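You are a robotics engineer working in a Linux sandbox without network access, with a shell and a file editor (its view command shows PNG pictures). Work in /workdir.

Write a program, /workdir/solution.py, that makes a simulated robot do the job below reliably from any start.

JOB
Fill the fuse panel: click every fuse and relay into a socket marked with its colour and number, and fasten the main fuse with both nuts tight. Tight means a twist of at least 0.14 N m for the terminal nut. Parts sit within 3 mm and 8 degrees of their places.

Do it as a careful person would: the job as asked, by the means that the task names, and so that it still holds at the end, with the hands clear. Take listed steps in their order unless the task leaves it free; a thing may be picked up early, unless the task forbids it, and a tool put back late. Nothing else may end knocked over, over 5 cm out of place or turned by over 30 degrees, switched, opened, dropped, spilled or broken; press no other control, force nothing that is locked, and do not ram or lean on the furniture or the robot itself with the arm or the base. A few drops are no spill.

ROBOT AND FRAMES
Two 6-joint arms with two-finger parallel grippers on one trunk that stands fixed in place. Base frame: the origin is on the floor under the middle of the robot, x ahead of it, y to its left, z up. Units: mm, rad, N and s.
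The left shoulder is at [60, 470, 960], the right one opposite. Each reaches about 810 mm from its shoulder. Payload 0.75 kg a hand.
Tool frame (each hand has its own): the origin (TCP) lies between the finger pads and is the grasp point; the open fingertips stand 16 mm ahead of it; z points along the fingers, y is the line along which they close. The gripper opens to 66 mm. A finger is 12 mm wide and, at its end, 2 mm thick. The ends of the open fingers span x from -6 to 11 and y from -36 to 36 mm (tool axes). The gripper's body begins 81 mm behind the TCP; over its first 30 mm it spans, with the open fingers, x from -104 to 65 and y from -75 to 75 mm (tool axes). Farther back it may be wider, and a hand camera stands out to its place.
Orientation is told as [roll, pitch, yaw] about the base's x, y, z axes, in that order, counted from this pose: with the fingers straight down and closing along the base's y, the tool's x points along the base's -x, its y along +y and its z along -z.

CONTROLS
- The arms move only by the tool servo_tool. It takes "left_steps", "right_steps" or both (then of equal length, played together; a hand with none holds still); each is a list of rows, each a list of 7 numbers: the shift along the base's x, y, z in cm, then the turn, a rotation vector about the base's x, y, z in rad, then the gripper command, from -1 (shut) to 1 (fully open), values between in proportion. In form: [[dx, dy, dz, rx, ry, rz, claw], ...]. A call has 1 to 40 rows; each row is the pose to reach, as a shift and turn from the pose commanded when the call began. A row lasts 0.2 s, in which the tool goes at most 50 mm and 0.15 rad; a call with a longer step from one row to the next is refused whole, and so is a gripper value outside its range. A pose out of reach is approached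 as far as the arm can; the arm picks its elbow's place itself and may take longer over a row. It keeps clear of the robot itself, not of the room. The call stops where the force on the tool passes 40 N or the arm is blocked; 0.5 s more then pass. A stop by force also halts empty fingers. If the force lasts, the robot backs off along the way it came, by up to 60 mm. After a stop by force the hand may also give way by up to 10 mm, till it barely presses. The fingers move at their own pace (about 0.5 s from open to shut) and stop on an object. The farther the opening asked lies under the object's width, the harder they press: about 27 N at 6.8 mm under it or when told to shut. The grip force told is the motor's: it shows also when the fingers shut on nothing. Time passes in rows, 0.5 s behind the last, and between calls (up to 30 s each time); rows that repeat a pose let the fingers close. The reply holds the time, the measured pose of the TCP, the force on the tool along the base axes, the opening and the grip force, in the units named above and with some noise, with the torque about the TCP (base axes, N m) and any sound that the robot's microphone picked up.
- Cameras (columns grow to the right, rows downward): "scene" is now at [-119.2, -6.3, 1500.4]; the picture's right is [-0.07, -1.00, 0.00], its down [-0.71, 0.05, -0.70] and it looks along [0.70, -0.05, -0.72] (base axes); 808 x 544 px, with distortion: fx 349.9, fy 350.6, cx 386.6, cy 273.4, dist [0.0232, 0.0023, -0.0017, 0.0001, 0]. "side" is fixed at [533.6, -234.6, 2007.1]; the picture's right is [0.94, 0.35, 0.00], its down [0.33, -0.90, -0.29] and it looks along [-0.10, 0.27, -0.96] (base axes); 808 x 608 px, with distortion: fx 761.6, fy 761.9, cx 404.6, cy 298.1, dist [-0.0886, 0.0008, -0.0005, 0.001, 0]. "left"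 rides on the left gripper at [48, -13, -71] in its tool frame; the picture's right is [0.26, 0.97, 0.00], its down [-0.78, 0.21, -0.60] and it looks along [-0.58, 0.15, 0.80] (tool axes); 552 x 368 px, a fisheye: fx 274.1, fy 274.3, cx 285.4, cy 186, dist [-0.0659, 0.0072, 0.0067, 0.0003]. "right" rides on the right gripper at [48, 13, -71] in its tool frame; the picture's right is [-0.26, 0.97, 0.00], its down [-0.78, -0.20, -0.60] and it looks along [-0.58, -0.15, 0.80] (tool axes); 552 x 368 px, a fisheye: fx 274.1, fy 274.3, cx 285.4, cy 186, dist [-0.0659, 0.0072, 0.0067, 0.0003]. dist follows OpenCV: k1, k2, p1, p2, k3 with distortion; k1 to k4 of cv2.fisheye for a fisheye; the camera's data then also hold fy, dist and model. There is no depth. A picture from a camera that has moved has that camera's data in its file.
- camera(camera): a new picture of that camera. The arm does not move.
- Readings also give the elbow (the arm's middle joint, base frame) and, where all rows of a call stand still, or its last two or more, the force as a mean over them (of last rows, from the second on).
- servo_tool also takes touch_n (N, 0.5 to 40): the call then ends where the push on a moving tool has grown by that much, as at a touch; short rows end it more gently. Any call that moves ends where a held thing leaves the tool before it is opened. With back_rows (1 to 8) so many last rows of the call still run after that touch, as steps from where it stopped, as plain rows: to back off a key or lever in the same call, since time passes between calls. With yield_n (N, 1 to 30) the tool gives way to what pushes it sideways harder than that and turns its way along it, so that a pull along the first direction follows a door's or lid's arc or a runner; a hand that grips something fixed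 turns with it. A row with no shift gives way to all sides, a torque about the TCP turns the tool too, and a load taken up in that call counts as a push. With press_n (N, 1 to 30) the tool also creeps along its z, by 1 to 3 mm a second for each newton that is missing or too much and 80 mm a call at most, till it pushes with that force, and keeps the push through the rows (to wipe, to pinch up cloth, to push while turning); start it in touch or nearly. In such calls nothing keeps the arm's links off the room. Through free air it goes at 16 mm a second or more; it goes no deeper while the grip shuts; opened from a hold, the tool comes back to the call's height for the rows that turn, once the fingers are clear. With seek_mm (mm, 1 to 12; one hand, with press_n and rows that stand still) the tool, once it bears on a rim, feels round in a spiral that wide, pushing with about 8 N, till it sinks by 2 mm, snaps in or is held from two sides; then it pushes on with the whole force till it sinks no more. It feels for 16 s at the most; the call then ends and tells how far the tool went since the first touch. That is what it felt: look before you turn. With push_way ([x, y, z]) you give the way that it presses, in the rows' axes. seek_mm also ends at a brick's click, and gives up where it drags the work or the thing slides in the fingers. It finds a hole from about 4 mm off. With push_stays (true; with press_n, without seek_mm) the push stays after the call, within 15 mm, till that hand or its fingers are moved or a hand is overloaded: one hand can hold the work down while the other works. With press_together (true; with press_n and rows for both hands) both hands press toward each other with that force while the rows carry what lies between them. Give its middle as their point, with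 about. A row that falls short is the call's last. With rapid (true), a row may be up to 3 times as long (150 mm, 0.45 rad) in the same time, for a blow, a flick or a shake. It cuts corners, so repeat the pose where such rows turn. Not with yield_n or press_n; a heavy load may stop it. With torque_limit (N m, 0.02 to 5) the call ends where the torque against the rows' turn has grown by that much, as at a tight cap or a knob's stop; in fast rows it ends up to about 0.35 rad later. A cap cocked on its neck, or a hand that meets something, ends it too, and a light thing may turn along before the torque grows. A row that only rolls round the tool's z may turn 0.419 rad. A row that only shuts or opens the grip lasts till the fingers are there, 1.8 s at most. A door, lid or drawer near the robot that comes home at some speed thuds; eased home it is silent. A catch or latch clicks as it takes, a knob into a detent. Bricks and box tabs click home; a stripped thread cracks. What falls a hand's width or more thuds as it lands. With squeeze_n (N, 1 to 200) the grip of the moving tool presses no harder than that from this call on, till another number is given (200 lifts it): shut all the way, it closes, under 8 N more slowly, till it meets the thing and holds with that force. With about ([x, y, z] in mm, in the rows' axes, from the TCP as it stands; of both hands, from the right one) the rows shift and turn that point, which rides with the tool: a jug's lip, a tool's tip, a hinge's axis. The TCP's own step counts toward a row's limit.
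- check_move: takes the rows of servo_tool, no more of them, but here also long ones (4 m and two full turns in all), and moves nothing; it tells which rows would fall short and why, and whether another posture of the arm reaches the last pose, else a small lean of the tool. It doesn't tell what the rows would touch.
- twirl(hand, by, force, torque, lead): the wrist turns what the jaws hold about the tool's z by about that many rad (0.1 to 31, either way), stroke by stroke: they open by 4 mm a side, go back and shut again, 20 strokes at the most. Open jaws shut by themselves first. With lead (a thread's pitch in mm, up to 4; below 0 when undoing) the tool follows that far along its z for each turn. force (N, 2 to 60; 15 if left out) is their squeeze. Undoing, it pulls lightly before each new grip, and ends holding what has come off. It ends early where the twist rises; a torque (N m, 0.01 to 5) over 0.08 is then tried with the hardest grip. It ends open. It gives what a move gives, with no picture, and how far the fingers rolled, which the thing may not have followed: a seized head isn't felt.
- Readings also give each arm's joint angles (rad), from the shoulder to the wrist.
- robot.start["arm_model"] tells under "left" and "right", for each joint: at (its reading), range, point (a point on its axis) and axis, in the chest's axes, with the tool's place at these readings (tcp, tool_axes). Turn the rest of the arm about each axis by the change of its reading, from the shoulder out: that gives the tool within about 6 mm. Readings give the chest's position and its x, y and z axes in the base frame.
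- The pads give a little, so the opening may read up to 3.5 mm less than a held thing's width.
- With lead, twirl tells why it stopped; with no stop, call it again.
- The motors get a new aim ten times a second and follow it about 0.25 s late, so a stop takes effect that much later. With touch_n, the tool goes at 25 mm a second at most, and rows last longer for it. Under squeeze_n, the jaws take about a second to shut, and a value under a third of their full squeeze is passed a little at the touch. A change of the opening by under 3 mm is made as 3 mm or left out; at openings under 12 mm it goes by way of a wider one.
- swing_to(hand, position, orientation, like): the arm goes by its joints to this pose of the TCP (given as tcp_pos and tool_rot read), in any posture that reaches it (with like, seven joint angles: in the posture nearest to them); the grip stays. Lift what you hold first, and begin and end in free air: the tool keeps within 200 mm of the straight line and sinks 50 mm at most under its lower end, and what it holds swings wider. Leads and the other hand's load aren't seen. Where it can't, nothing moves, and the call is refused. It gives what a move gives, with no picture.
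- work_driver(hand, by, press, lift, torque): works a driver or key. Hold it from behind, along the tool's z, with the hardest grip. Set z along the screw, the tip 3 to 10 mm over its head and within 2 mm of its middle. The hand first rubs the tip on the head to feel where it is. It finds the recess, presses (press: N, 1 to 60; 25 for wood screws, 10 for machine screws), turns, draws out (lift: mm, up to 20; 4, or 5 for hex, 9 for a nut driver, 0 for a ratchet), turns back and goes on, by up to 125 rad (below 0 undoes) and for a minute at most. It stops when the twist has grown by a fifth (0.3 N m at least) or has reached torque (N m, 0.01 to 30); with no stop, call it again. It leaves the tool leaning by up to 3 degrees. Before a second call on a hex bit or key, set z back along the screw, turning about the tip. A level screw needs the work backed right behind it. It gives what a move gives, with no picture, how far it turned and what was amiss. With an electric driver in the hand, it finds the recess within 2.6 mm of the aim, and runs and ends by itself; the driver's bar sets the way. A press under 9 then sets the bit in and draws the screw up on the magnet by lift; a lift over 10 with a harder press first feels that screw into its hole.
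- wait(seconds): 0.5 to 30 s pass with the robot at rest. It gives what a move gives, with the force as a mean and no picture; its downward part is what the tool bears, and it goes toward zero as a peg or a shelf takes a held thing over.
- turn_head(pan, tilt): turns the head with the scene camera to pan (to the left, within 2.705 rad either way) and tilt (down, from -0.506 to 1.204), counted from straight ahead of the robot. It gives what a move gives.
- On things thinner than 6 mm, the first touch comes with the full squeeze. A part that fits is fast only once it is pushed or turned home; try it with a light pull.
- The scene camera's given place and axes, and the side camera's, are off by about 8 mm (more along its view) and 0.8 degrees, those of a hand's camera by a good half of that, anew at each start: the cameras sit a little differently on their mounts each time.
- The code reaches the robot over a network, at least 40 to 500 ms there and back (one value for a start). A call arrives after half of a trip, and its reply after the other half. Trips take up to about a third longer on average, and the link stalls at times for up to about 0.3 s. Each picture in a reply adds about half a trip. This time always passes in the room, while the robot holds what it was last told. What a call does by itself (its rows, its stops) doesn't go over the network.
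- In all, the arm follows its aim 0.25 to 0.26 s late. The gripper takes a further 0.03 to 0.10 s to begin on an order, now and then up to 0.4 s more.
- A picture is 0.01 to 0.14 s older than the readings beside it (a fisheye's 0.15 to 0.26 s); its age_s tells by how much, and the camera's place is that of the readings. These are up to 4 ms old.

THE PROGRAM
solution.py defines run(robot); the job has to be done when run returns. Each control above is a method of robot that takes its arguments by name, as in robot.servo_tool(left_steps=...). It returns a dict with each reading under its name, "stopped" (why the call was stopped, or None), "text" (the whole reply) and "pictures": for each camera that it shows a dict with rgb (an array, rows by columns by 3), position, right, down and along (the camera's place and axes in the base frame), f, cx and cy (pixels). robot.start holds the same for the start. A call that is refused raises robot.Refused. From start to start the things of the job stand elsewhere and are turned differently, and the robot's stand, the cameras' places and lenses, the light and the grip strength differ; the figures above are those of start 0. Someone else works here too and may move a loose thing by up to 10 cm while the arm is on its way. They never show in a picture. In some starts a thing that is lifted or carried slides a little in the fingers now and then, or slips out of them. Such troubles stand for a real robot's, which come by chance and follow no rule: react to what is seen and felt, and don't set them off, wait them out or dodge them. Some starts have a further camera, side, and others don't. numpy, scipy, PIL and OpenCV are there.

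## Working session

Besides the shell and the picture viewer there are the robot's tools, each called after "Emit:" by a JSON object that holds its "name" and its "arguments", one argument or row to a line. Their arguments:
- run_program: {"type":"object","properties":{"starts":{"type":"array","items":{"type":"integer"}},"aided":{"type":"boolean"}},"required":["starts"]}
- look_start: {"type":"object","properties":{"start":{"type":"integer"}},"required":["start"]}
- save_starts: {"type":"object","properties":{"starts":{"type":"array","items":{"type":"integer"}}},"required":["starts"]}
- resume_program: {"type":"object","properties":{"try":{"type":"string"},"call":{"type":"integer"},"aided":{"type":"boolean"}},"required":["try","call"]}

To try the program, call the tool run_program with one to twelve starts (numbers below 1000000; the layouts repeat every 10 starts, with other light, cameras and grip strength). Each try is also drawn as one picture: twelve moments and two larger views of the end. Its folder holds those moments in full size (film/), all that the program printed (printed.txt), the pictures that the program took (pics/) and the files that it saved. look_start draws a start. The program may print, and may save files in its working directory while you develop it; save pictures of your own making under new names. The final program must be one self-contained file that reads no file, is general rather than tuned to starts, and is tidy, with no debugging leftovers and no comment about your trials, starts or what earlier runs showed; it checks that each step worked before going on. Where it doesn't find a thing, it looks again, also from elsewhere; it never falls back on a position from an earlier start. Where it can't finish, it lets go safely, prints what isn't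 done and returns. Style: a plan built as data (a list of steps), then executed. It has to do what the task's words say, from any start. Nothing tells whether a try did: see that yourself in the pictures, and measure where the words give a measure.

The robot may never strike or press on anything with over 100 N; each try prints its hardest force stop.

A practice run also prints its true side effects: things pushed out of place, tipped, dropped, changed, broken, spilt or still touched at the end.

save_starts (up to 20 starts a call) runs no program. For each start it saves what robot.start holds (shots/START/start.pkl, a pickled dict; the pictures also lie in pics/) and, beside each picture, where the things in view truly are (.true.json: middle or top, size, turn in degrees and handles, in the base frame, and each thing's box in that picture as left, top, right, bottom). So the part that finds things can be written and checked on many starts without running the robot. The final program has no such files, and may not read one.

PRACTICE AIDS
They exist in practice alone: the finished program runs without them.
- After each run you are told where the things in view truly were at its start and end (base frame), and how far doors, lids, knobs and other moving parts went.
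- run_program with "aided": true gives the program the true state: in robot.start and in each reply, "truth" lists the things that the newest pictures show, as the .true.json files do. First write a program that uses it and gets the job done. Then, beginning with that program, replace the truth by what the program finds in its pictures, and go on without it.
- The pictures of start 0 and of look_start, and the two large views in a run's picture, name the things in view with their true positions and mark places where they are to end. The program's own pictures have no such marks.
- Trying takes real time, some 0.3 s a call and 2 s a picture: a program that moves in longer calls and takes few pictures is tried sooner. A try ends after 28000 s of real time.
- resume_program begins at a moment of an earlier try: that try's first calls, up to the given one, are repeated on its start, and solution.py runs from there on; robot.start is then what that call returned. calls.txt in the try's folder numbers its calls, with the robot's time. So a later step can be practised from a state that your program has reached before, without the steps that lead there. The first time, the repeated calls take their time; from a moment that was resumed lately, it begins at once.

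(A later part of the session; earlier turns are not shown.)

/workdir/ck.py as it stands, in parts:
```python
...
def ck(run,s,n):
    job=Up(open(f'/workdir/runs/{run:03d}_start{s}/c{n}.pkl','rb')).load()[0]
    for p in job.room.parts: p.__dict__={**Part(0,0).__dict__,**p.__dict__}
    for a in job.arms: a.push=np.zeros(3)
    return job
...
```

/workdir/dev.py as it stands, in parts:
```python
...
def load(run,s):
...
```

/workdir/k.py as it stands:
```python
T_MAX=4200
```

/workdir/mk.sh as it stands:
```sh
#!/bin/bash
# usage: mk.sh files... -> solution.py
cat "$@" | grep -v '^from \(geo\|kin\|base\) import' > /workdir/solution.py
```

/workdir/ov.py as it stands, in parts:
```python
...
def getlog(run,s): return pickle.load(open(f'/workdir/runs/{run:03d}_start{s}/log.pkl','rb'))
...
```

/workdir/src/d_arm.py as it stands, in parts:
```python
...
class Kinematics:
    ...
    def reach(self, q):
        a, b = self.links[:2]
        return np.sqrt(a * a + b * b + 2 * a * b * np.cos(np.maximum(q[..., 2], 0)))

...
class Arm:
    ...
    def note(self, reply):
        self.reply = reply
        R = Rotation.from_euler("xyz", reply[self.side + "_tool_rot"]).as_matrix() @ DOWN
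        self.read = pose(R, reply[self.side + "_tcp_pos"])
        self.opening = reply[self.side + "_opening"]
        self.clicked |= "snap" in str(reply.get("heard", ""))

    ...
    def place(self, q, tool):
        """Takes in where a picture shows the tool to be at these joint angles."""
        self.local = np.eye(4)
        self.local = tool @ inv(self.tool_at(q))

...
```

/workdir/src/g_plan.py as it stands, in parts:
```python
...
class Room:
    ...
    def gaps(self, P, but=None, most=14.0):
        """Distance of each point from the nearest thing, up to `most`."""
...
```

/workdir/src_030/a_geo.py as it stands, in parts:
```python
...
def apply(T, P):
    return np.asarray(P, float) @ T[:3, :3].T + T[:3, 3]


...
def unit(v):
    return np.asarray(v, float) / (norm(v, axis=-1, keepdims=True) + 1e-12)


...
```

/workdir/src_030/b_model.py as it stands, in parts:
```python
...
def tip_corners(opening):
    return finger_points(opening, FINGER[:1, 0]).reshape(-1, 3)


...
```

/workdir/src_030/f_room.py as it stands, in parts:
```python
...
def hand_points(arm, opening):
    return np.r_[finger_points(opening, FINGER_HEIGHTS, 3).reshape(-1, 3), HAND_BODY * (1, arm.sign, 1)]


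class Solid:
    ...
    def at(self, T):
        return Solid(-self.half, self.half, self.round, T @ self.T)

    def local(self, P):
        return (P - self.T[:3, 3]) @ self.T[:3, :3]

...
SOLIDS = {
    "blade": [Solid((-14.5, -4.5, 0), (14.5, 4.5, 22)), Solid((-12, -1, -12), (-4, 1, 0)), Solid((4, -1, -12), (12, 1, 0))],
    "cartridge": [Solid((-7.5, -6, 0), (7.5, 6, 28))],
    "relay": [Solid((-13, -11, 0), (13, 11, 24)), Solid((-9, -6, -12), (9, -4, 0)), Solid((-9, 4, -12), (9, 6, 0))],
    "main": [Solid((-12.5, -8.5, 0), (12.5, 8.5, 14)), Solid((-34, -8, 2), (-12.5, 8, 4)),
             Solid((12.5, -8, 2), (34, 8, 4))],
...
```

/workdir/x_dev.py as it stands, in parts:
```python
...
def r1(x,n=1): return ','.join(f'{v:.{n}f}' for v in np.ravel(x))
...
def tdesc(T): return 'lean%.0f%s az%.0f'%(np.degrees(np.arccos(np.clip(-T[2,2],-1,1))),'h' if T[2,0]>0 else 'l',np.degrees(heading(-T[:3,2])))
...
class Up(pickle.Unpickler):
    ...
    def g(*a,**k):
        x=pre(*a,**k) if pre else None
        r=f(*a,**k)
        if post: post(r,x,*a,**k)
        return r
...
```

```bash
cd /workdir && python3 ov.py full 31 53 310 314 334 355 397 399 && cp v/o.png v/drag53.png; python3 - <<'E'
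import pickle,numpy as np
L=pickle.load(open('/workdir/runs/031_start53/log.pkl','rb'))
for l in L['log']:
    if 309<=l['n']<=316 or 329<=l['n']<=336 or 350<=l['n']<=357 or 392<=l['n']<=401:
        r=l['r']; print(l['n'],l['name'],r.get('left_tcp_pos'),r.get('left_tool_rot'),r.get('left_contact_force'),r.get('stopped'))
L=pickle.load(open('/workdir/runs/030_start43/log.pkl','rb'))
for l in L['log']:
    if 368<=l['n']<=379 or 390<=l['n']<=401:
        r=l['r']; print(l['n'],l['name'],r.get('left_tcp_pos'),r.get('left_tool_rot'),r.get('left_contact_force'),r.get('stopped'))
E
```

```text
309 servo_tool [690.3, 98.0, 854.4] [-0.173, -0.763, -0.314] [-17.2, 10.3, 1.3] None
310 camera None None None None
311 servo_tool [689.9, 98.6, 833.1] [-0.171, -0.763, -0.314] [-2.6, 1.3, 4.0] None
312 servo_tool [690.0, 98.6, 832.4] [-0.169, -0.756, -0.316] [-4.3, 2.2, 8.3] None
313 servo_tool [695.3, 120.1, 829.7] [-0.164, -0.749, -0.31] [2.0, -2.4, 0.8] None
314 camera None None None None
315 swing_to [694.5, 120.5, 829.1] [-0.159, -0.744, -0.314] [-11.5, 6.3, -0.4] None
316 servo_tool [694.4, 121.9, 847.8] [-0.154, -0.738, -0.314] [7.3, -3.3, -5.4] None
329 servo_tool [701.5, 120.0, 847.9] [-0.311, -0.786, -0.299] [-8.9, 3.1, 2.9] None
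330 camera None None None None
331 servo_tool [704.5, 118.3, 833.8] [-0.312, -0.799, -0.3] [-14.1, 5.9, 2.2] None
332 servo_tool [704.9, 118.0, 831.3] [-0.311, -0.794, -0.3] [12.4, -5.3, 7.2] None
333 servo_tool [702.5, 131.3, 827.7] [-0.309, -0.786, -0.307] [14.1, -7.8, -0.3] None
334 camera None None None None
335 swing_to [702.0, 131.5, 828.0] [-0.309, -0.784, -0.309] [-9.4, 4.1, 0.3] None
336 servo_tool [702.8, 131.4, 848.9] [-0.305, -0.782, -0.311] [8.3, -2.9, -5.0] None
350 servo_tool [692.6, 96.2, 863.2] [-0.469, -0.764, -0.18] [2.8, -1.1, 2.6] None
351 camera None None None None
352 servo_tool [695.2, 96.5, 843.1] [-0.464, -0.77, -0.171] [-7.3, 3.9, 3.3] None
353 servo_tool [694.3, 96.6, 840.5] [-0.461, -0.766, -0.178] [2.0, -0.1, 7.4] None
354 servo_tool [694.9, 114.7, 833.2] [-0.443, -0.752, -0.188] [16.0, -7.4, -1.5] None
355 camera None None None None
356 swing_to [694.6, 114.9, 833.2] [-0.443, -0.751, -0.187] [-6.8, 2.9, -0.3] None
357 servo_tool [694.5, 115.9, 852.6] [-0.438, -0.747, -0.188] [0.2, 0.5, -6.2] None
392 servo_tool [707.9, 122.8, 852.8] [0.728, -0.529, -1.758] [2.2, -1.4, 3.5] None
393 camera None None None None
394 servo_tool [711.2, 118.4, 833.1] [0.723, -0.531, -1.754] [-10.3, 5.1, 3.0] None
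395 servo_tool [710.6, 118.4, 831.8] [0.719, -0.532, -1.745] [-6.2, 2.5, 9.8] None
396 servo_tool [710.6, 135.7, 826.0] [0.71, -0.522, -1.742] [13.8, -6.9, -0.4] None
397 camera None None None None
398 servo_tool [709.7, 146.9, 823.5] [0.707, -0.522, -1.745] [15.6, -9.0, -2.4] None
399 camera None None None None
400 swing_to [709.2, 147.0, 823.6] [0.704, -0.52, -1.746] [-6.6, 2.0, -0.3] None
401 servo_tool [709.1, 146.8, 845.3] [0.698, -0.52, -1.745] [4.6, -1.0, -5.1] None
368 servo_tool [690.8, 98.6, 857.1] [-0.206, -0.77, -0.365] [-8.2, 5.4, 2.0] None
369 camera None None None None
370 servo_tool [692.2, 98.5, 835.8] [-0.21, -0.77, -0.368] [-13.0, 6.3, 1.7] None
371 servo_tool [691.8, 99.1, 832.0] [-0.206, -0.761, -0.373] [6.8, -3.7, 9.1] None
372 servo_tool [694.0, 113.6, 832.0] [-0.206, -0.758, -0.372] [15.2, -10.1, 1.3] None
373 camera None None None None
374 servo_tool [696.0, 127.9, 832.0] [-0.208, -0.759, -0.372] [14.4, -8.5, 1.2] None
375 camera None None None None
376 servo_tool [699.4, 141.8, 831.8] [-0.208, -0.759, -0.37] [14.5, -8.3, 2.4] None
377 camera None None None None
378 swing_to [699.6, 141.7, 832.3] [-0.211, -0.761, -0.365] [6.2, -3.7, -1.5] None
379 servo_tool [700.1, 141.9, 852.2] [-0.213, -0.754, -0.361] [1.3, 0.7, -5.5] None
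390 servo_tool [701.8, 139.9, 853.1] [-0.342, -0.718, -0.081] [-3.1, 0.0, 1.4] None
391 camera None None None None
392 servo_tool [703.8, 138.8, 836.6] [-0.346, -0.721, -0.08] [-10.0, 3.0, 2.6] None
393 servo_tool [703.1, 139.0, 832.4] [-0.346, -0.721, -0.087] [-1.7, 1.1, 7.5] None
394 servo_tool [702.1, 154.0, 832.8] [-0.339, -0.717, -0.096] [15.2, -7.9, 2.0] None
395 camera None None None None
396 servo_tool [702.2, 168.3, 832.4] [-0.339, -0.717, -0.096] [13.5, -7.7, 1.4] None
397 camera None None None None
398 servo_tool [703.2, 181.6, 832.2] [-0.327, -0.714, -0.106] [7.9, -5.0, 1.0] None
399 camera None None None None
400 servo_tool [704.1, 196.8, 832.1] [-0.33, -0.71, -0.098] [12.9, -7.0, 1.4] None
401 camera None None None None
```

View /workdir/v/drag53.png

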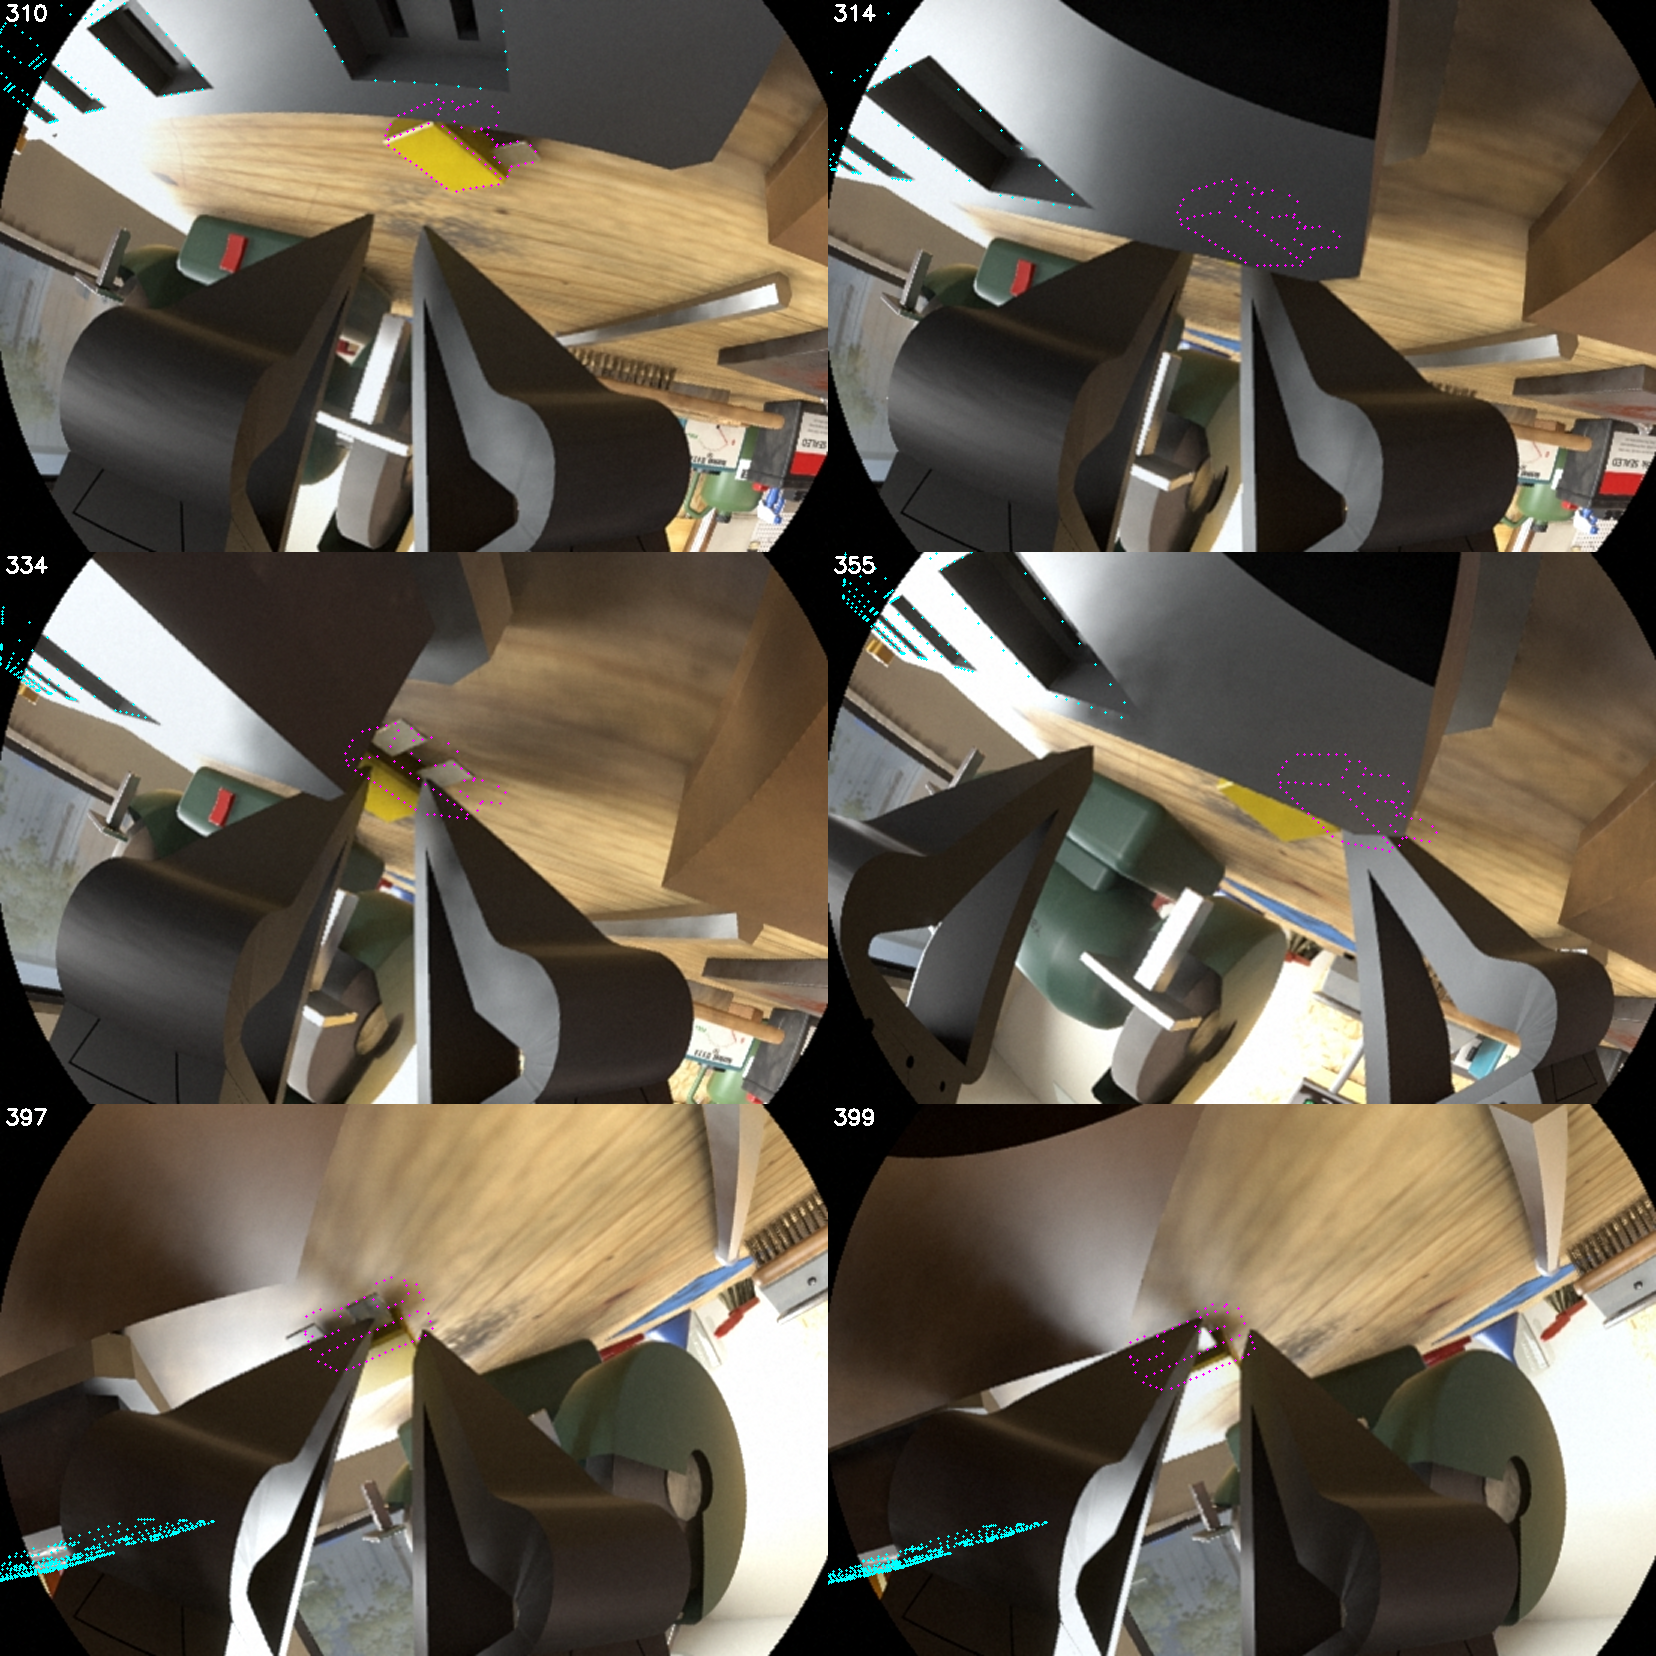

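```bash
cd /workdir && cat ck.py; ls runs/031_start53/*.pkl | tr '\n' ' '; cat > t78.py <<'E'
from ck import *
import sys
from ov import getlog
def show(run,s,c,groups):
    job=ck(run,s,c); arm=job.arms[0]; L=getlog(run,s); M={m['n']:m for m in L['V']}; R={l['n']:l for l in L['log']}
    for a,b in groups:
        m=M[a]; T=m['fits'][-1][1]; arm.place(m['q'],m['tool'])
        body=SOLIDS['blade'][0].at(T); print('look',a,'mid',r1(body.T[:3,3]),'axes',r1(body.T[:2,0],2),r1(body.T[:2,2],2))
        for n in range(a-1,b):
            if R[n]['name']=='camera': continue
            arm.note(R[n]['r']); P=apply(arm.tool,tip_corners(arm.opening)); o=np.argsort(P[:,2])
            print('  ',n,'low corners (body frame)',[r1(body.local(P[k])[[0,2]])+' z%.1f'%P[k,2] for k in o[[0,2,4,6]]],'reach %.0f'%arm.kin.reach(arm.q),tdesc(arm.tool),'body gap %.1f'%job.room.gaps(apply(arm.tool,hand_points(arm,arm.opening)[hand_points(arm,arm.opening)[:,2]<-30]),most=30).min())
show(31,53,294,[(310,314),(330,334),(351,355),(374,378),(393,399)])
import glob
print(sorted(int(f.split('/c')[-1][:-4]) for f in glob.glob('runs/030_start43/c*.pkl')))
E
./mk.sh src/*.py x_dev.py k.py; python3 t78.py
```

```text
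from dev import *
_G=globals()
class Up(pickle.Unpickler):
    def persistent_load(s,p): return None if p=='robot' else _G[p[2:]]
def ck(run,s,n):
    job=Up(open(f'/workdir/runs/{run:03d}_start{s}/c{n}.pkl','rb')).load()[0]
    for p in job.room.parts: p.__dict__={**Part(0,0).__dict__,**p.__dict__}
    for a in job.arms: a.push=np.zeros(3)
    return job
def tdesc(T): return 'lean%.0f%s az%.0f'%(np.degrees(np.arccos(np.clip(-T[2,2],-1,1))),'h' if T[2,0]>0 else 'l',np.degrees(heading(-T[:3,2])))
runs/031_start53/c0.pkl runs/031_start53/c107.pkl runs/031_start53/c1167.pkl runs/031_start53/c141.pkl runs/031_start53/c1412.pkl runs/031_start53/c172.pkl runs/031_start53/c205.pkl runs/031_start53/c237.pkl runs/031_start53/c268.pkl runs/031_start53/c294.pkl runs/031_start53/c30.pkl runs/031_start53/c413.pkl runs/031_start53/c461.pkl runs/031_start53/c480.pkl runs/031_start53/c5.pkl runs/031_start53/c513.pkl runs/031_start53/c54.pkl runs/031_start53/c546.pkl runs/031_start53/c590.pkl runs/031_start53/c623.pkl runs/031_start53/c657.pkl runs/031_start53/c699.pkl runs/031_start53/c734.pkl runs/031_start53/c769.pkl runs/031_start53/c807.pkl runs/031_start53/c843.pkl runs/031_start53/c879.pkl runs/031_start53/log.pkl Traceback (most recent call last):
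  File "/workdir/t78.py", line 13, in <module>
    show(31,53,294,[(310,314),(330,334),(351,355),(374,378),(393,399)])
    ~~~~^^^^^^^^^^^^^^^^^^^^^^^^^^^^^^^^^^^^^^^^^^^^^^^^^^^^^^^^^^^^^^^
  File "/workdir/t78.py", line 8, in show
    body=SOLIDS['blade'][0].at(T); print('look',a,'mid',r1(body.T[:3,3]),'axes',r1(body.T[:2,0],2),r1(body.T[:2,2],2))
                                                        ^^
NameError: name 'r1' is not defined. Did you mean: 'rx'?
```

```bash
cd /workdir && echo "def r1(x,n=1): return ','.join(f'{v:.{n}f}' for v in np.ravel(x))" >> ck.py; sed -i 's/^import glob/show(30,43,sorted(n for n in (int(f.split("\/c")[-1][:-4]) for f in glob.glob("runs\/030_start43\/c*.pkl")) if n<368)[-1],[(369,378),(391,402)])\nimport glob/' t78.py; python3 t78.py; grep -n "def hand_points" -A22 src/*.py
```

```text
look 310 mid 126.2,71.2,-24.9 axes 0.83,0.55 0.55,-0.83
   309 low corners (body frame) ['-2.4,-6.5 z1.6', '-3.8,-5.6 z1.9', '-14.1,0.9 z3.7', '2.5,-0.8 z8.2'] reach 593 lean43l az146 body gap 30.0
   311 low corners (body frame) ['-2.2,-7.4 z-19.7', '-3.6,-6.5 z-19.4', '-13.9,0.1 z-17.6', '2.6,-1.6 z-13.1'] reach 591 lean43l az147 body gap 9.0
   312 low corners (body frame) ['-2.3,-7.5 z-20.3', '-3.7,-6.6 z-20.1', '-14.0,0.0 z-18.3', '2.6,-1.6 z-13.8'] reach 592 lean42l az147 body gap 9.0
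   313 low corners (body frame) ['13.7,-22.5 z-23.0', '12.3,-21.6 z-22.7', '2.0,-14.9 z-21.0', '18.6,-16.7 z-16.5'] reach 588 lean42l az147 body gap 10.0
look 330 mid 138.6,85.2,-24.8 axes 0.87,0.50 0.50,-0.87
   329 low corners (body frame) ['-0.9,-9.8 z-3.6', '-2.3,-9.0 z-3.2', '-13.3,-2.6 z-0.0', '4.2,-4.5 z3.2'] reach 588 lean46l az136 body gap 26.0
   331 low corners (body frame) ['1.1,-6.6 z-17.7', '-0.4,-5.8 z-17.2', '-11.4,0.6 z-14.1', '6.1,-1.4 z-10.8'] reach 590 lean47l az137 body gap 13.0
   332 low corners (body frame) ['1.0,-6.1 z-20.1', '-0.4,-5.3 z-19.7', '-11.0,0.8 z-16.6', '6.0,-0.9 z-13.3'] reach 591 lean47l az137 body gap 11.0
   333 low corners (body frame) ['5.5,-18.8 z-23.5', '4.1,-18.0 z-23.1', '-7.2,-11.5 z-19.8', '10.6,-13.5 z-16.7'] reach 584 lean46l az136 body gap 10.0
look 351 mid 137.9,85.3,-25.0 axes 0.86,0.50 0.50,-0.86
   350 low corners (body frame) ['-0.9,-5.2 z1.8', '-2.3,-4.4 z2.4', '4.2,0.0 z8.8', '-55.5,26.9 z25.9'] reach 590 lean49l az131 body gap 29.0
   352 low corners (body frame) ['1.6,-4.4 z-18.2', '0.2,-3.6 z-17.6', '6.7,0.7 z-11.2', '-52.7,28.4 z5.6'] reach 591 lean49l az132 body gap 13.0
   353 low corners (body frame) ['0.5,-4.8 z-20.6', '-0.8,-3.9 z-20.0', '5.6,0.4 z-13.7', '-53.4,27.6 z2.9'] reach 590 lean49l az132 body gap 11.0
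   354 low corners (body frame) ['9.9,-20.5 z-27.6', '8.5,-19.7 z-27.0', '15.0,-15.2 z-20.8', '-44.2,12.5 z-4.4'] reach 585 lean48l az132 body gap 3.0
look 374 mid 142.6,85.6,-25.2 axes 0.83,0.55 0.55,-0.83
   373 low corners (body frame) ['3.0,-8.3 z2.3', '1.9,-7.2 z2.9', '-6.5,0.9 z7.8', '10.1,-4.8 z8.4'] reach 591 lean47l az144 body gap 28.0
   375 low corners (body frame) ['4.0,-6.5 z-19.3', '2.9,-5.4 z-18.6', '-5.5,2.7 z-13.7', '11.0,-3.0 z-13.1'] reach 592 lean47l az145 body gap 10.0
   376 low corners (body frame) ['3.9,-8.2 z-20.2', '2.8,-7.1 z-19.5', '-5.0,0.7 z-14.9', '11.0,-4.7 z-14.1'] reach 591 lean46l az145 body gap 9.0
   377 low corners (body frame) ['9.0,-19.6 z-25.0', '7.9,-18.5 z-24.4', '-0.7,-10.0 z-19.3', '-1.3,-9.4 z-19.0'] reach 586 lean46l az144 body gap 7.0
look 393 mid 143.2,83.4,-25.3 axes 0.83,0.56 0.56,-0.83
   392 low corners (body frame) ['0.1,-11.2 z1.1', '1.4,-10.7 z2.0', '-5.1,-4.8 z6.7', '10.5,-7.3 z8.2'] reach 587 lean48l az138 body gap 20.0
   394 low corners (body frame) ['0.3,-5.8 z-18.6', '1.7,-5.3 z-17.7', '-4.8,0.7 z-13.0', '10.8,-1.9 z-11.6'] reach 592 lean48l az138 body gap 10.0
   395 low corners (body frame) ['0.2,-6.1 z-19.8', '1.5,-5.6 z-18.9', '-4.9,0.4 z-14.1', '10.0,-2.5 z-13.2'] reach 592 lean48l az138 body gap 9.0
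   396 low corners (body frame) ['9.1,-20.5 z-25.5', '10.5,-20.0 z-24.6', '4.0,-13.9 z-19.9', '19.6,-16.6 z-18.5'] reach 586 lean47l az138 body gap 4.0
   398 low corners (body frame) ['14.4,-30.0 z-27.6', '15.7,-29.5 z-26.7', '9.2,-23.4 z-22.0', '24.6,-26.1 z-20.8'] reach 581 lean47l az138 body gap 1.0
look 369 mid 126.8,71.2,-25.2 axes 0.83,0.56 0.56,-0.83
   368 low corners (body frame) ['-2.5,-6.1 z4.1', '-4.0,-5.3 z4.4', '-14.9,0.4 z6.5', '1.9,-0.1 z10.8'] reach 593 lean44l az141 body gap 30.0
   370 low corners (body frame) ['-1.4,-5.1 z-17.1', '-2.9,-4.3 z-16.8', '-13.9,1.3 z-14.7', '3.0,0.9 z-10.5'] reach 593 lean44l az141 body gap 11.0
   371 low corners (body frame) ['-1.7,-5.9 z-20.9', '-3.2,-5.1 z-20.6', '-13.8,0.3 z-18.5', '2.8,0.2 z-14.3'] reach 594 lean43l az140 body gap 8.0
   372 low corners (body frame) ['8.0,-16.6 z-20.7', '6.5,-15.8 z-20.4', '-4.2,-10.3 z-18.3', '12.4,-10.5 z-14.1'] reach 589 lean43l az140 body gap 10.0
   374 low corners (body frame) ['17.3,-27.0 z-20.4', '15.8,-26.3 z-20.1', '5.2,-20.8 z-18.0', '21.7,-21.0 z-13.8'] reach 584 lean43l az140 body gap 13.0
   376 low corners (body frame) ['27.6,-36.4 z-20.4', '26.1,-35.7 z-20.1', '15.5,-30.2 z-17.9', '32.1,-30.4 z-13.8'] reach 582 lean43l az140 body gap 14.0
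look 391 mid 132.3,115.5,-24.9 axes 0.84,0.54 0.54,-0.84
   390 low corners (body frame) ['-0.2,-0.3 z0.2', '-1.5,0.8 z0.7', '-10.6,8.7 z4.0', '6.1,4.3 z6.4'] reach 583 lean43l az146 body gap 30.0
   392 low corners (body frame) ['0.9,1.9 z-16.3', '-0.3,3.0 z-15.8', '-9.4,10.9 z-12.4', '7.2,6.5 z-10.0'] reach 584 lean43l az146 body gap 20.0
   393 low corners (body frame) ['0.2,1.6 z-20.4', '-1.0,2.7 z-19.9', '-9.9,10.2 z-16.6', '6.5,6.2 z-14.1'] reach 583 lean43l az145 body gap 16.0
   394 low corners (body frame) ['7.1,-11.5 z-19.7', '5.8,-10.4 z-19.3', '-3.1,-2.9 z-16.0', '13.4,-6.8 z-13.5'] reach 577 lean43l az145 body gap 16.0
   396 low corners (body frame) ['14.5,-23.2 z-19.9', '13.3,-22.2 z-19.5', '4.4,-14.6 z-16.2', '20.8,-18.6 z-13.7'] reach 571 lean43l az145 body gap 16.0
   398 low corners (body frame) ['22.3,-33.9 z-19.9', '21.1,-32.8 z-19.5', '12.1,-25.3 z-16.2', '28.5,-29.2 z-13.7'] reach 568 lean43l az145 body gap 16.0
   400 low corners (body frame) ['30.8,-46.0 z-19.8', '29.6,-44.9 z-19.3', '20.7,-37.4 z-16.1', '37.1,-41.3 z-13.6'] reach 564 lean43l az145 body gap 16.0
[0, 5, 30, 55, 114, 156, 189, 219, 250, 281, 351, 466, 503, 522, 676, 742, 775, 823, 858, 903, 945, 978, 1030, 1311, 1571, 1577, 1583]
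src/f_room.py:20:def hand_points(arm, opening):
src/f_room.py-21-    return np.r_[finger_points(opening, FINGER_HEIGHTS, 3).reshape(-1, 3), HAND_BODY * (1, arm.sign, 1)]
src/f_room.py-22-
src/f_room.py-23-
src/f_room.py-24-class Solid:
src/f_room.py-25-    """A box, or an upright cylinder that fills it, between two corners in the frame T."""
src/f_room.py-26-
src/f_room.py-27-    def __init__(self, low, high, is_round=False, T=np.eye(4)):
src/f_room.py-28-        low, high = np.array(low, float), np.array(high, float)
src/f_room.py-29-        self.T, self.half, self.round = T @ shift((low + high) / 2), (high - low) / 2, is_round
src/f_room.py-30-
src/f_room.py-31-    def at(self, T):
src/f_room.py-32-        return Solid(-self.half, self.half, self.round, T @ self.T)
src/f_room.py-33-
src/f_room.py-34-    def local(self, P):
src/f_room.py-35-        return (P - self.T[:3, 3]) @ self.T[:3, :3]
src/f_room.py-36-
src/f_room.py-37-    def distance(self, P):
src/f_room.py-38-        Q = self.local(P)
src/f_room.py-39-        d = np.abs(Q) - self.half
src/f_room.py-40-        if self.round:
src/f_room.py-41-            d = np.stack([np.hypot(Q[..., 0], Q[..., 1]) - self.half[0], d[..., 2]], -1)
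src/f_room.py-42-        return np.sqrt((np.maximum(d, 0) ** 2).sum(-1)) + np.minimum(d.max(-1), 0)
```

```bash
cd /workdir && cat > t79.py <<'E'
from ck import *
import sys,glob,re
from ov import getlog
for f in sorted(glob.glob('runs/0*/ev.txt')):
    run,s=map(int,re.findall(r'(\d+)_start(\d+)',f)[0])
    ev=[l.split() for l in open(f)]
    idx=[i for i,e in enumerate(ev) if len(e)>2 and e[2]=='DRAG']
    if not idx: continue
    try: L=getlog(run,s)
    except Exception: continue
    M={m['n']:m for m in L['V']}; R={l['n']:l for l in L['log']}
    cs=sorted(int(g.split('/c')[-1][:-4]) for g in glob.glob(f[:-6]+'c*.pkl'))
    for i in idx:
        try:
            n0=int(ev[i][0]); kind=ev[i][4]; p0=np.array(ev[i][5].split(','),float)
            j=next(k for k in range(i+1,len(ev)) if ev[k][2] in('dragged','TROUBLE','DRAG'))
            if ev[j][2]!='dragged': continue
            p1=np.array(ev[j][3].split(','),float)
            a=next(int(e[0]) for e in ev[i:j] if e[2] in('track','detect') and int(e[0])>n0)
            job=ck(run,s,[c for c in cs if c<=n0][-1]); m=M[a]; arm=job.arms[m['h']=='right']
            T=m['fits'][-1][1]; arm.place(m['q'],m['tool']); body=SOLIDS[kind][0].at(T)
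            b=next(n for n in range(a+1,a+9) if R[n]['name']=='camera')
            tips=[]
            for n in (b-2,b-1):
                arm.note(R[n]['r']); P=apply(arm.tool,tip_corners(arm.opening)); tips.append(P[P[:,2].argmin()])
            way=unit((tips[1]-tips[0])*(1,1,0)); up=np.abs(body.T[2,:3]).argmax(); h=2*body.half[up]
            mar=lambda mu:np.min(np.delete(body.half-np.abs(body.local(tips[0]+mu*h*way)),up))
            print(run,s,n0,kind,'h',h,'spot',r1(np.delete(body.local(tips[0]),up)),'margin mu0/.5/.75/1',r1([mar(x) for x in(0,.5,.75,1)]),'z %.1f dz %.1f'%(tips[0][2],tips[1][2]-tips[0][2]),'op',round(arm.opening),'moved along',round((p1-p0)@way),'steps',sum(e[2]=='track' and e[4]==kind for e in ev[i:j])-1)
        except Exception as e: print(run,s,n0,'err',repr(e)[:60])
E
python3 t79.py
```

```text
14 20 259 err AttributeError("'Arm' object has no attribute 'clicked'")
14 20 618 err KeyError('right_tool_rot')
14 20 772 err KeyError('right_tool_rot')
14 20 944 err KeyError('left_tool_rot')
14 20 1045 err KeyError('left_tool_rot')
14 24 921 err IndexError('list index out of range')
14 25 1709 err IndexError('list index out of range')
14 27 1205 err KeyError('left_tool_rot')
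14 28 175 err AttributeError("'Arm' object has no attribute 'clicked'")
14 28 1260 err KeyError('right_tool_rot')
14 28 1605 err KeyError('right_tool_rot')
15 30 174 err AttributeError("'Arm' object has no attribute 'clicked'")
15 30 312 err AttributeError("'Arm' object has no attribute 'clicked'")
15 33 305 err AttributeError("'Arm' object has no attribute 'clicked'")
15 33 315 err AttributeError("'Arm' object has no attribute 'clicked'")
15 33 1196 err AttributeError("'Arm' object has no attribute 'clicked'")
15 33 1206 err AttributeError("'Arm' object has no attribute 'clicked'")
15 33 1216 err AttributeError("'Arm' object has no attribute 'clicked'")
15 33 1226 err AttributeError("'Arm' object has no attribute 'clicked'")
15 33 1535 err AttributeError("'Arm' object has no attribute 'clicked'")
15 33 1544 err AttributeError("'Arm' object has no attribute 'clicked'")
15 33 1553 err AttributeError("'Arm' object has no attribute 'clicked'")
15 33 1562 err AttributeError("'Arm' object has no attribute 'clicked'")
15 33 1573 err AttributeError("'Arm' object has no attribute 'clicked'")
15 33 1583 err AttributeError("'Arm' object has no attribute 'clicked'")
15 33 1593 err AttributeError("'Arm' object has no attribute 'clicked'")
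15 33 1603 err AttributeError("'Arm' object has no attribute 'clicked'")
15 34 859 err AttributeError("'Arm' object has no attribute 'clicked'")
15 34 868 err AttributeError("'Arm' object has no attribute 'clicked'")
15 34 877 err AttributeError("'Arm' object has no attribute 'clicked'")
15 34 886 err AttributeError("'Arm' object has no attribute 'clicked'")
15 34 897 err AttributeError("'Arm' object has no attribute 'clicked'")
15 34 906 err AttributeError("'Arm' object has no attribute 'clicked'")
15 34 915 err AttributeError("'Arm' object has no attribute 'clicked'")
15 34 924 err AttributeError("'Arm' object has no attribute 'clicked'")
15 34 935 err AttributeError("'Arm' object has no attribute 'clicked'")
15 34 944 err AttributeError("'Arm' object has no attribute 'clicked'")
15 34 953 err AttributeError("'Arm' object has no attribute 'clicked'")
15 34 962 err AttributeError("'Arm' object has no attribute 'clicked'")
15 38 214 err AttributeError("'Arm' object has no attribute 'clicked'")
16 33 301 blade h 9.0 spot 22.2,-50.3 margin mu0/.5/.75/1 -39.3,-43.0,-44.8,-46.6 z -1.9 dz 57.7 op 66 moved along -1 steps 0
16 33 313 blade h 9.0 spot 0.7,-9.7 margin mu0/.5/.75/1 1.3,-3.1,-5.3,-7.5 z -3.7 dz 56.0 op 66 moved along -5 steps 0
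16 33 323 blade h 9.0 spot 27.7,-67.8 margin mu0/.5/.75/1 -56.8,-59.9,-61.5,-63.1 z 0.1 dz 55.7 op 66 moved along -2 steps 0
16 33 335 blade h 9.0 spot 24.3,-64.0 margin mu0/.5/.75/1 -53.0,-56.3,-57.9,-59.6 z -3.7 dz 59.7 op 66 moved along 1 steps 0
16 33 706 blade h 9.0 spot 5.8,-46.8 margin mu0/.5/.75/1 -35.8,-40.2,-42.4,-44.6 z -11.6 dz 67.9 op 66 moved along 4 steps 0
16 33 719 blade h 9.0 spot 6.1,-38.6 margin mu0/.5/.75/1 -27.6,-32.0,-34.2,-36.4 z -12.4 dz 69.0 op 66 moved along 3 steps 0
16 33 732 blade h 9.0 spot -2.2,-56.0 margin mu0/.5/.75/1 -45.0,-49.1,-51.1,-53.1 z -10.9 dz 68.3 op 66 moved along 1 steps 0
16 33 744 blade h 9.0 spot -1.7,-34.6 margin mu0/.5/.75/1 -23.6,-22.1,-21.4,-20.6 z -8.6 dz 63.6 op 66 moved along -1 steps 0
16 33 758 blade h 9.0 spot -1.8,-43.9 margin mu0/.5/.75/1 -32.9,-36.8,-38.8,-40.8 z -9.4 dz 68.6 op 66 moved along 2 steps 0
16 33 770 blade h 9.0 spot 84.4,-76.9 margin mu0/.5/.75/1 -69.9,-65.8,-63.7,-62.4 z -1.9 dz 57.9 op 66 moved along -28 steps 0
16 33 782 blade h 9.0 spot 6.6,-9.1 margin mu0/.5/.75/1 1.9,0.6,-0.1,-0.8 z -1.0 dz 27.5 op 66 moved along -4 steps 0
16 33 793 blade h 9.0 spot -8.0,-8.6 margin mu0/.5/.75/1 2.4,-1.2,-2.9,-4.7 z -1.9 dz 26.7 op 66 moved along 3 steps 0
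22 33 301 blade h 9.0 spot 19.3,-47.2 margin mu0/.5/.75/1 -36.2,-39.9,-41.7,-43.6 z -1.9 dz 57.5 op 66 moved along 0 steps 0
22 33 313 blade h 9.0 spot 15.8,-47.7 margin mu0/.5/.75/1 -36.7,-40.5,-42.4,-44.3 z -3.7 dz 59.1 op 66 moved along -5 steps 0
22 33 325 blade h 9.0 spot 24.1,-64.4 margin mu0/.5/.75/1 -53.4,-51.4,-50.4,-49.4 z -0.8 dz 58.2 op 66 moved along 0 steps 0
22 33 337 blade h 9.0 spot 14.8,-50.2 margin mu0/.5/.75/1 -39.2,-42.9,-44.7,-46.6 z -3.6 dz 58.9 op 66 moved along -5 steps 0
25 33 301 blade h 9.0 spot 21.4,-58.7 margin mu0/.5/.75/1 -47.7,-51.3,-53.0,-54.8 z -3.6 dz 59.4 op 66 moved along 2 steps 0
25 33 313 blade h 9.0 spot 2.1,-43.0 margin mu0/.5/.75/1 -32.0,-35.6,-37.3,-39.1 z 1.4 dz 48.6 op 66 moved along 40 steps 1
25 33 324 blade h 9.0 spot -1.1,-4.5 margin mu0/.5/.75/1 6.5,3.3,1.7,0.1 z 4.5 dz 10.8 op 66 moved along 3 steps 1
25 33 337 blade h 9.0 spot -1.9,-5.8 margin mu0/.5/.75/1 5.2,4.1,3.6,3.1 z 2.3 dz 24.6 op 66 moved along 2 steps 0
26 33 301 blade h 9.0 spot 178.7,-187.8 margin mu0/.5/.75/1 -176.8,-174.1,-172.7,-171.4 z -5.9 dz 28.2 op 66 moved along 0 steps 0
28 33 301 err StopIteration()
28 33 331 blade h 9.0 spot 16.0,-20.5 margin mu0/.5/.75/1 -9.5,-11.8,-12.9,-14.1 z -4.8 dz 21.5 op 66 moved along 0 steps 0
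28 33 344 err StopIteration()
28 33 369 err StopIteration()
29 33 312 blade h 9.0 spot 52.6,-45.2 margin mu0/.5/.75/1 -38.1,-40.9,-42.3,-43.7 z -21.1 dz 1.0 op 66 moved along 14 steps 1
29 33 335 blade h 9.0 spot 1.1,-2.3 margin mu0/.5/.75/1 8.7,4.8,2.8,0.8 z -21.0 dz 0.0 op 12 moved along 14 steps 1
29 33 356 blade h 9.0 spot -1.3,1.2 margin mu0/.5/.75/1 9.8,8.7,6.9,5.2 z -20.7 dz 0.1 op 11 moved along 15 steps 0
29 33 377 blade h 9.0 spot -1.3,0.6 margin mu0/.5/.75/1 10.4,7.9,6.0,4.1 z -20.6 dz 0.3 op 12 moved along 13 steps 1
30 40 166 blade h 9.0 spot 0.8,-0.4 margin mu0/.5/.75/1 10.6,10.1,8.6,6.3 z -20.6 dz 0.3 op 66 moved along 125 steps 10
30 40 328 blade h 9.0 spot -0.4,1.5 margin mu0/.5/.75/1 9.5,10.5,8.3,6.1 z -20.6 dz 0.0 op 11 moved along 39 steps 3
30 43 367 blade h 9.0 spot -1.7,-5.9 margin mu0/.5/.75/1 5.1,1.8,0.1,-1.6 z -20.9 dz 0.2 op 11 moved along 44 steps 4
30 43 389 blade h 9.0 spot 0.2,1.6 margin mu0/.5/.75/1 9.4,8.7,6.7,4.7 z -20.4 dz 0.6 op 11 moved along 164 steps 12
30 48 174 blade h 9.0 spot -55.6,35.8 margin mu0/.5/.75/1 -41.1,-41.0,-41.0,-40.9 z -21.0 dz 0.2 op 66 moved along 23 steps 3
31 53 308 blade h 9.0 spot -2.3,-7.5 margin mu0/.5/.75/1 3.5,0.5,-1.1,-2.6 z -20.3 dz -2.6 op 12 moved along 17 steps 0
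31 53 328 blade h 9.0 spot 1.0,-6.1 margin mu0/.5/.75/1 4.9,0.6,-1.5,-3.6 z -20.1 dz -3.4 op 13 moved along 0 steps 1
31 53 349 blade h 9.0 spot 0.5,-4.8 margin mu0/.5/.75/1 6.2,2.4,0.4,-1.5 z -20.6 dz -7.0 op 66 moved along 0 steps 0
31 53 372 blade h 9.0 spot 3.9,-8.2 margin mu0/.5/.75/1 2.8,-1.3,-3.4,-5.4 z -20.2 dz -4.8 op 12 moved along 1 steps 0
31 53 391 blade h 9.0 spot 0.2,-6.1 margin mu0/.5/.75/1 4.9,1.1,-0.8,-2.7 z -19.8 dz -5.7 op 12 moved along 1 steps 2
31 53 782 blade h 9.0 spot 0.7,-6.5 margin mu0/.5/.75/1 4.5,0.5,-1.5,-3.4 z -21.1 dz -7.2 op 12 moved along 3 steps 1
31 53 820 blade h 9.0 spot 3.1,-7.2 margin mu0/.5/.75/1 3.8,-0.1,-2.0,-4.0 z -20.9 dz -8.2 op 12 moved along 4 steps 0
31 58 175 blade h 9.0 spot 1.2,-0.9 margin mu0/.5/.75/1 10.1,10.0,9.1,7.6 z -20.9 dz 0.0 op 66 moved along -13 steps 3
```

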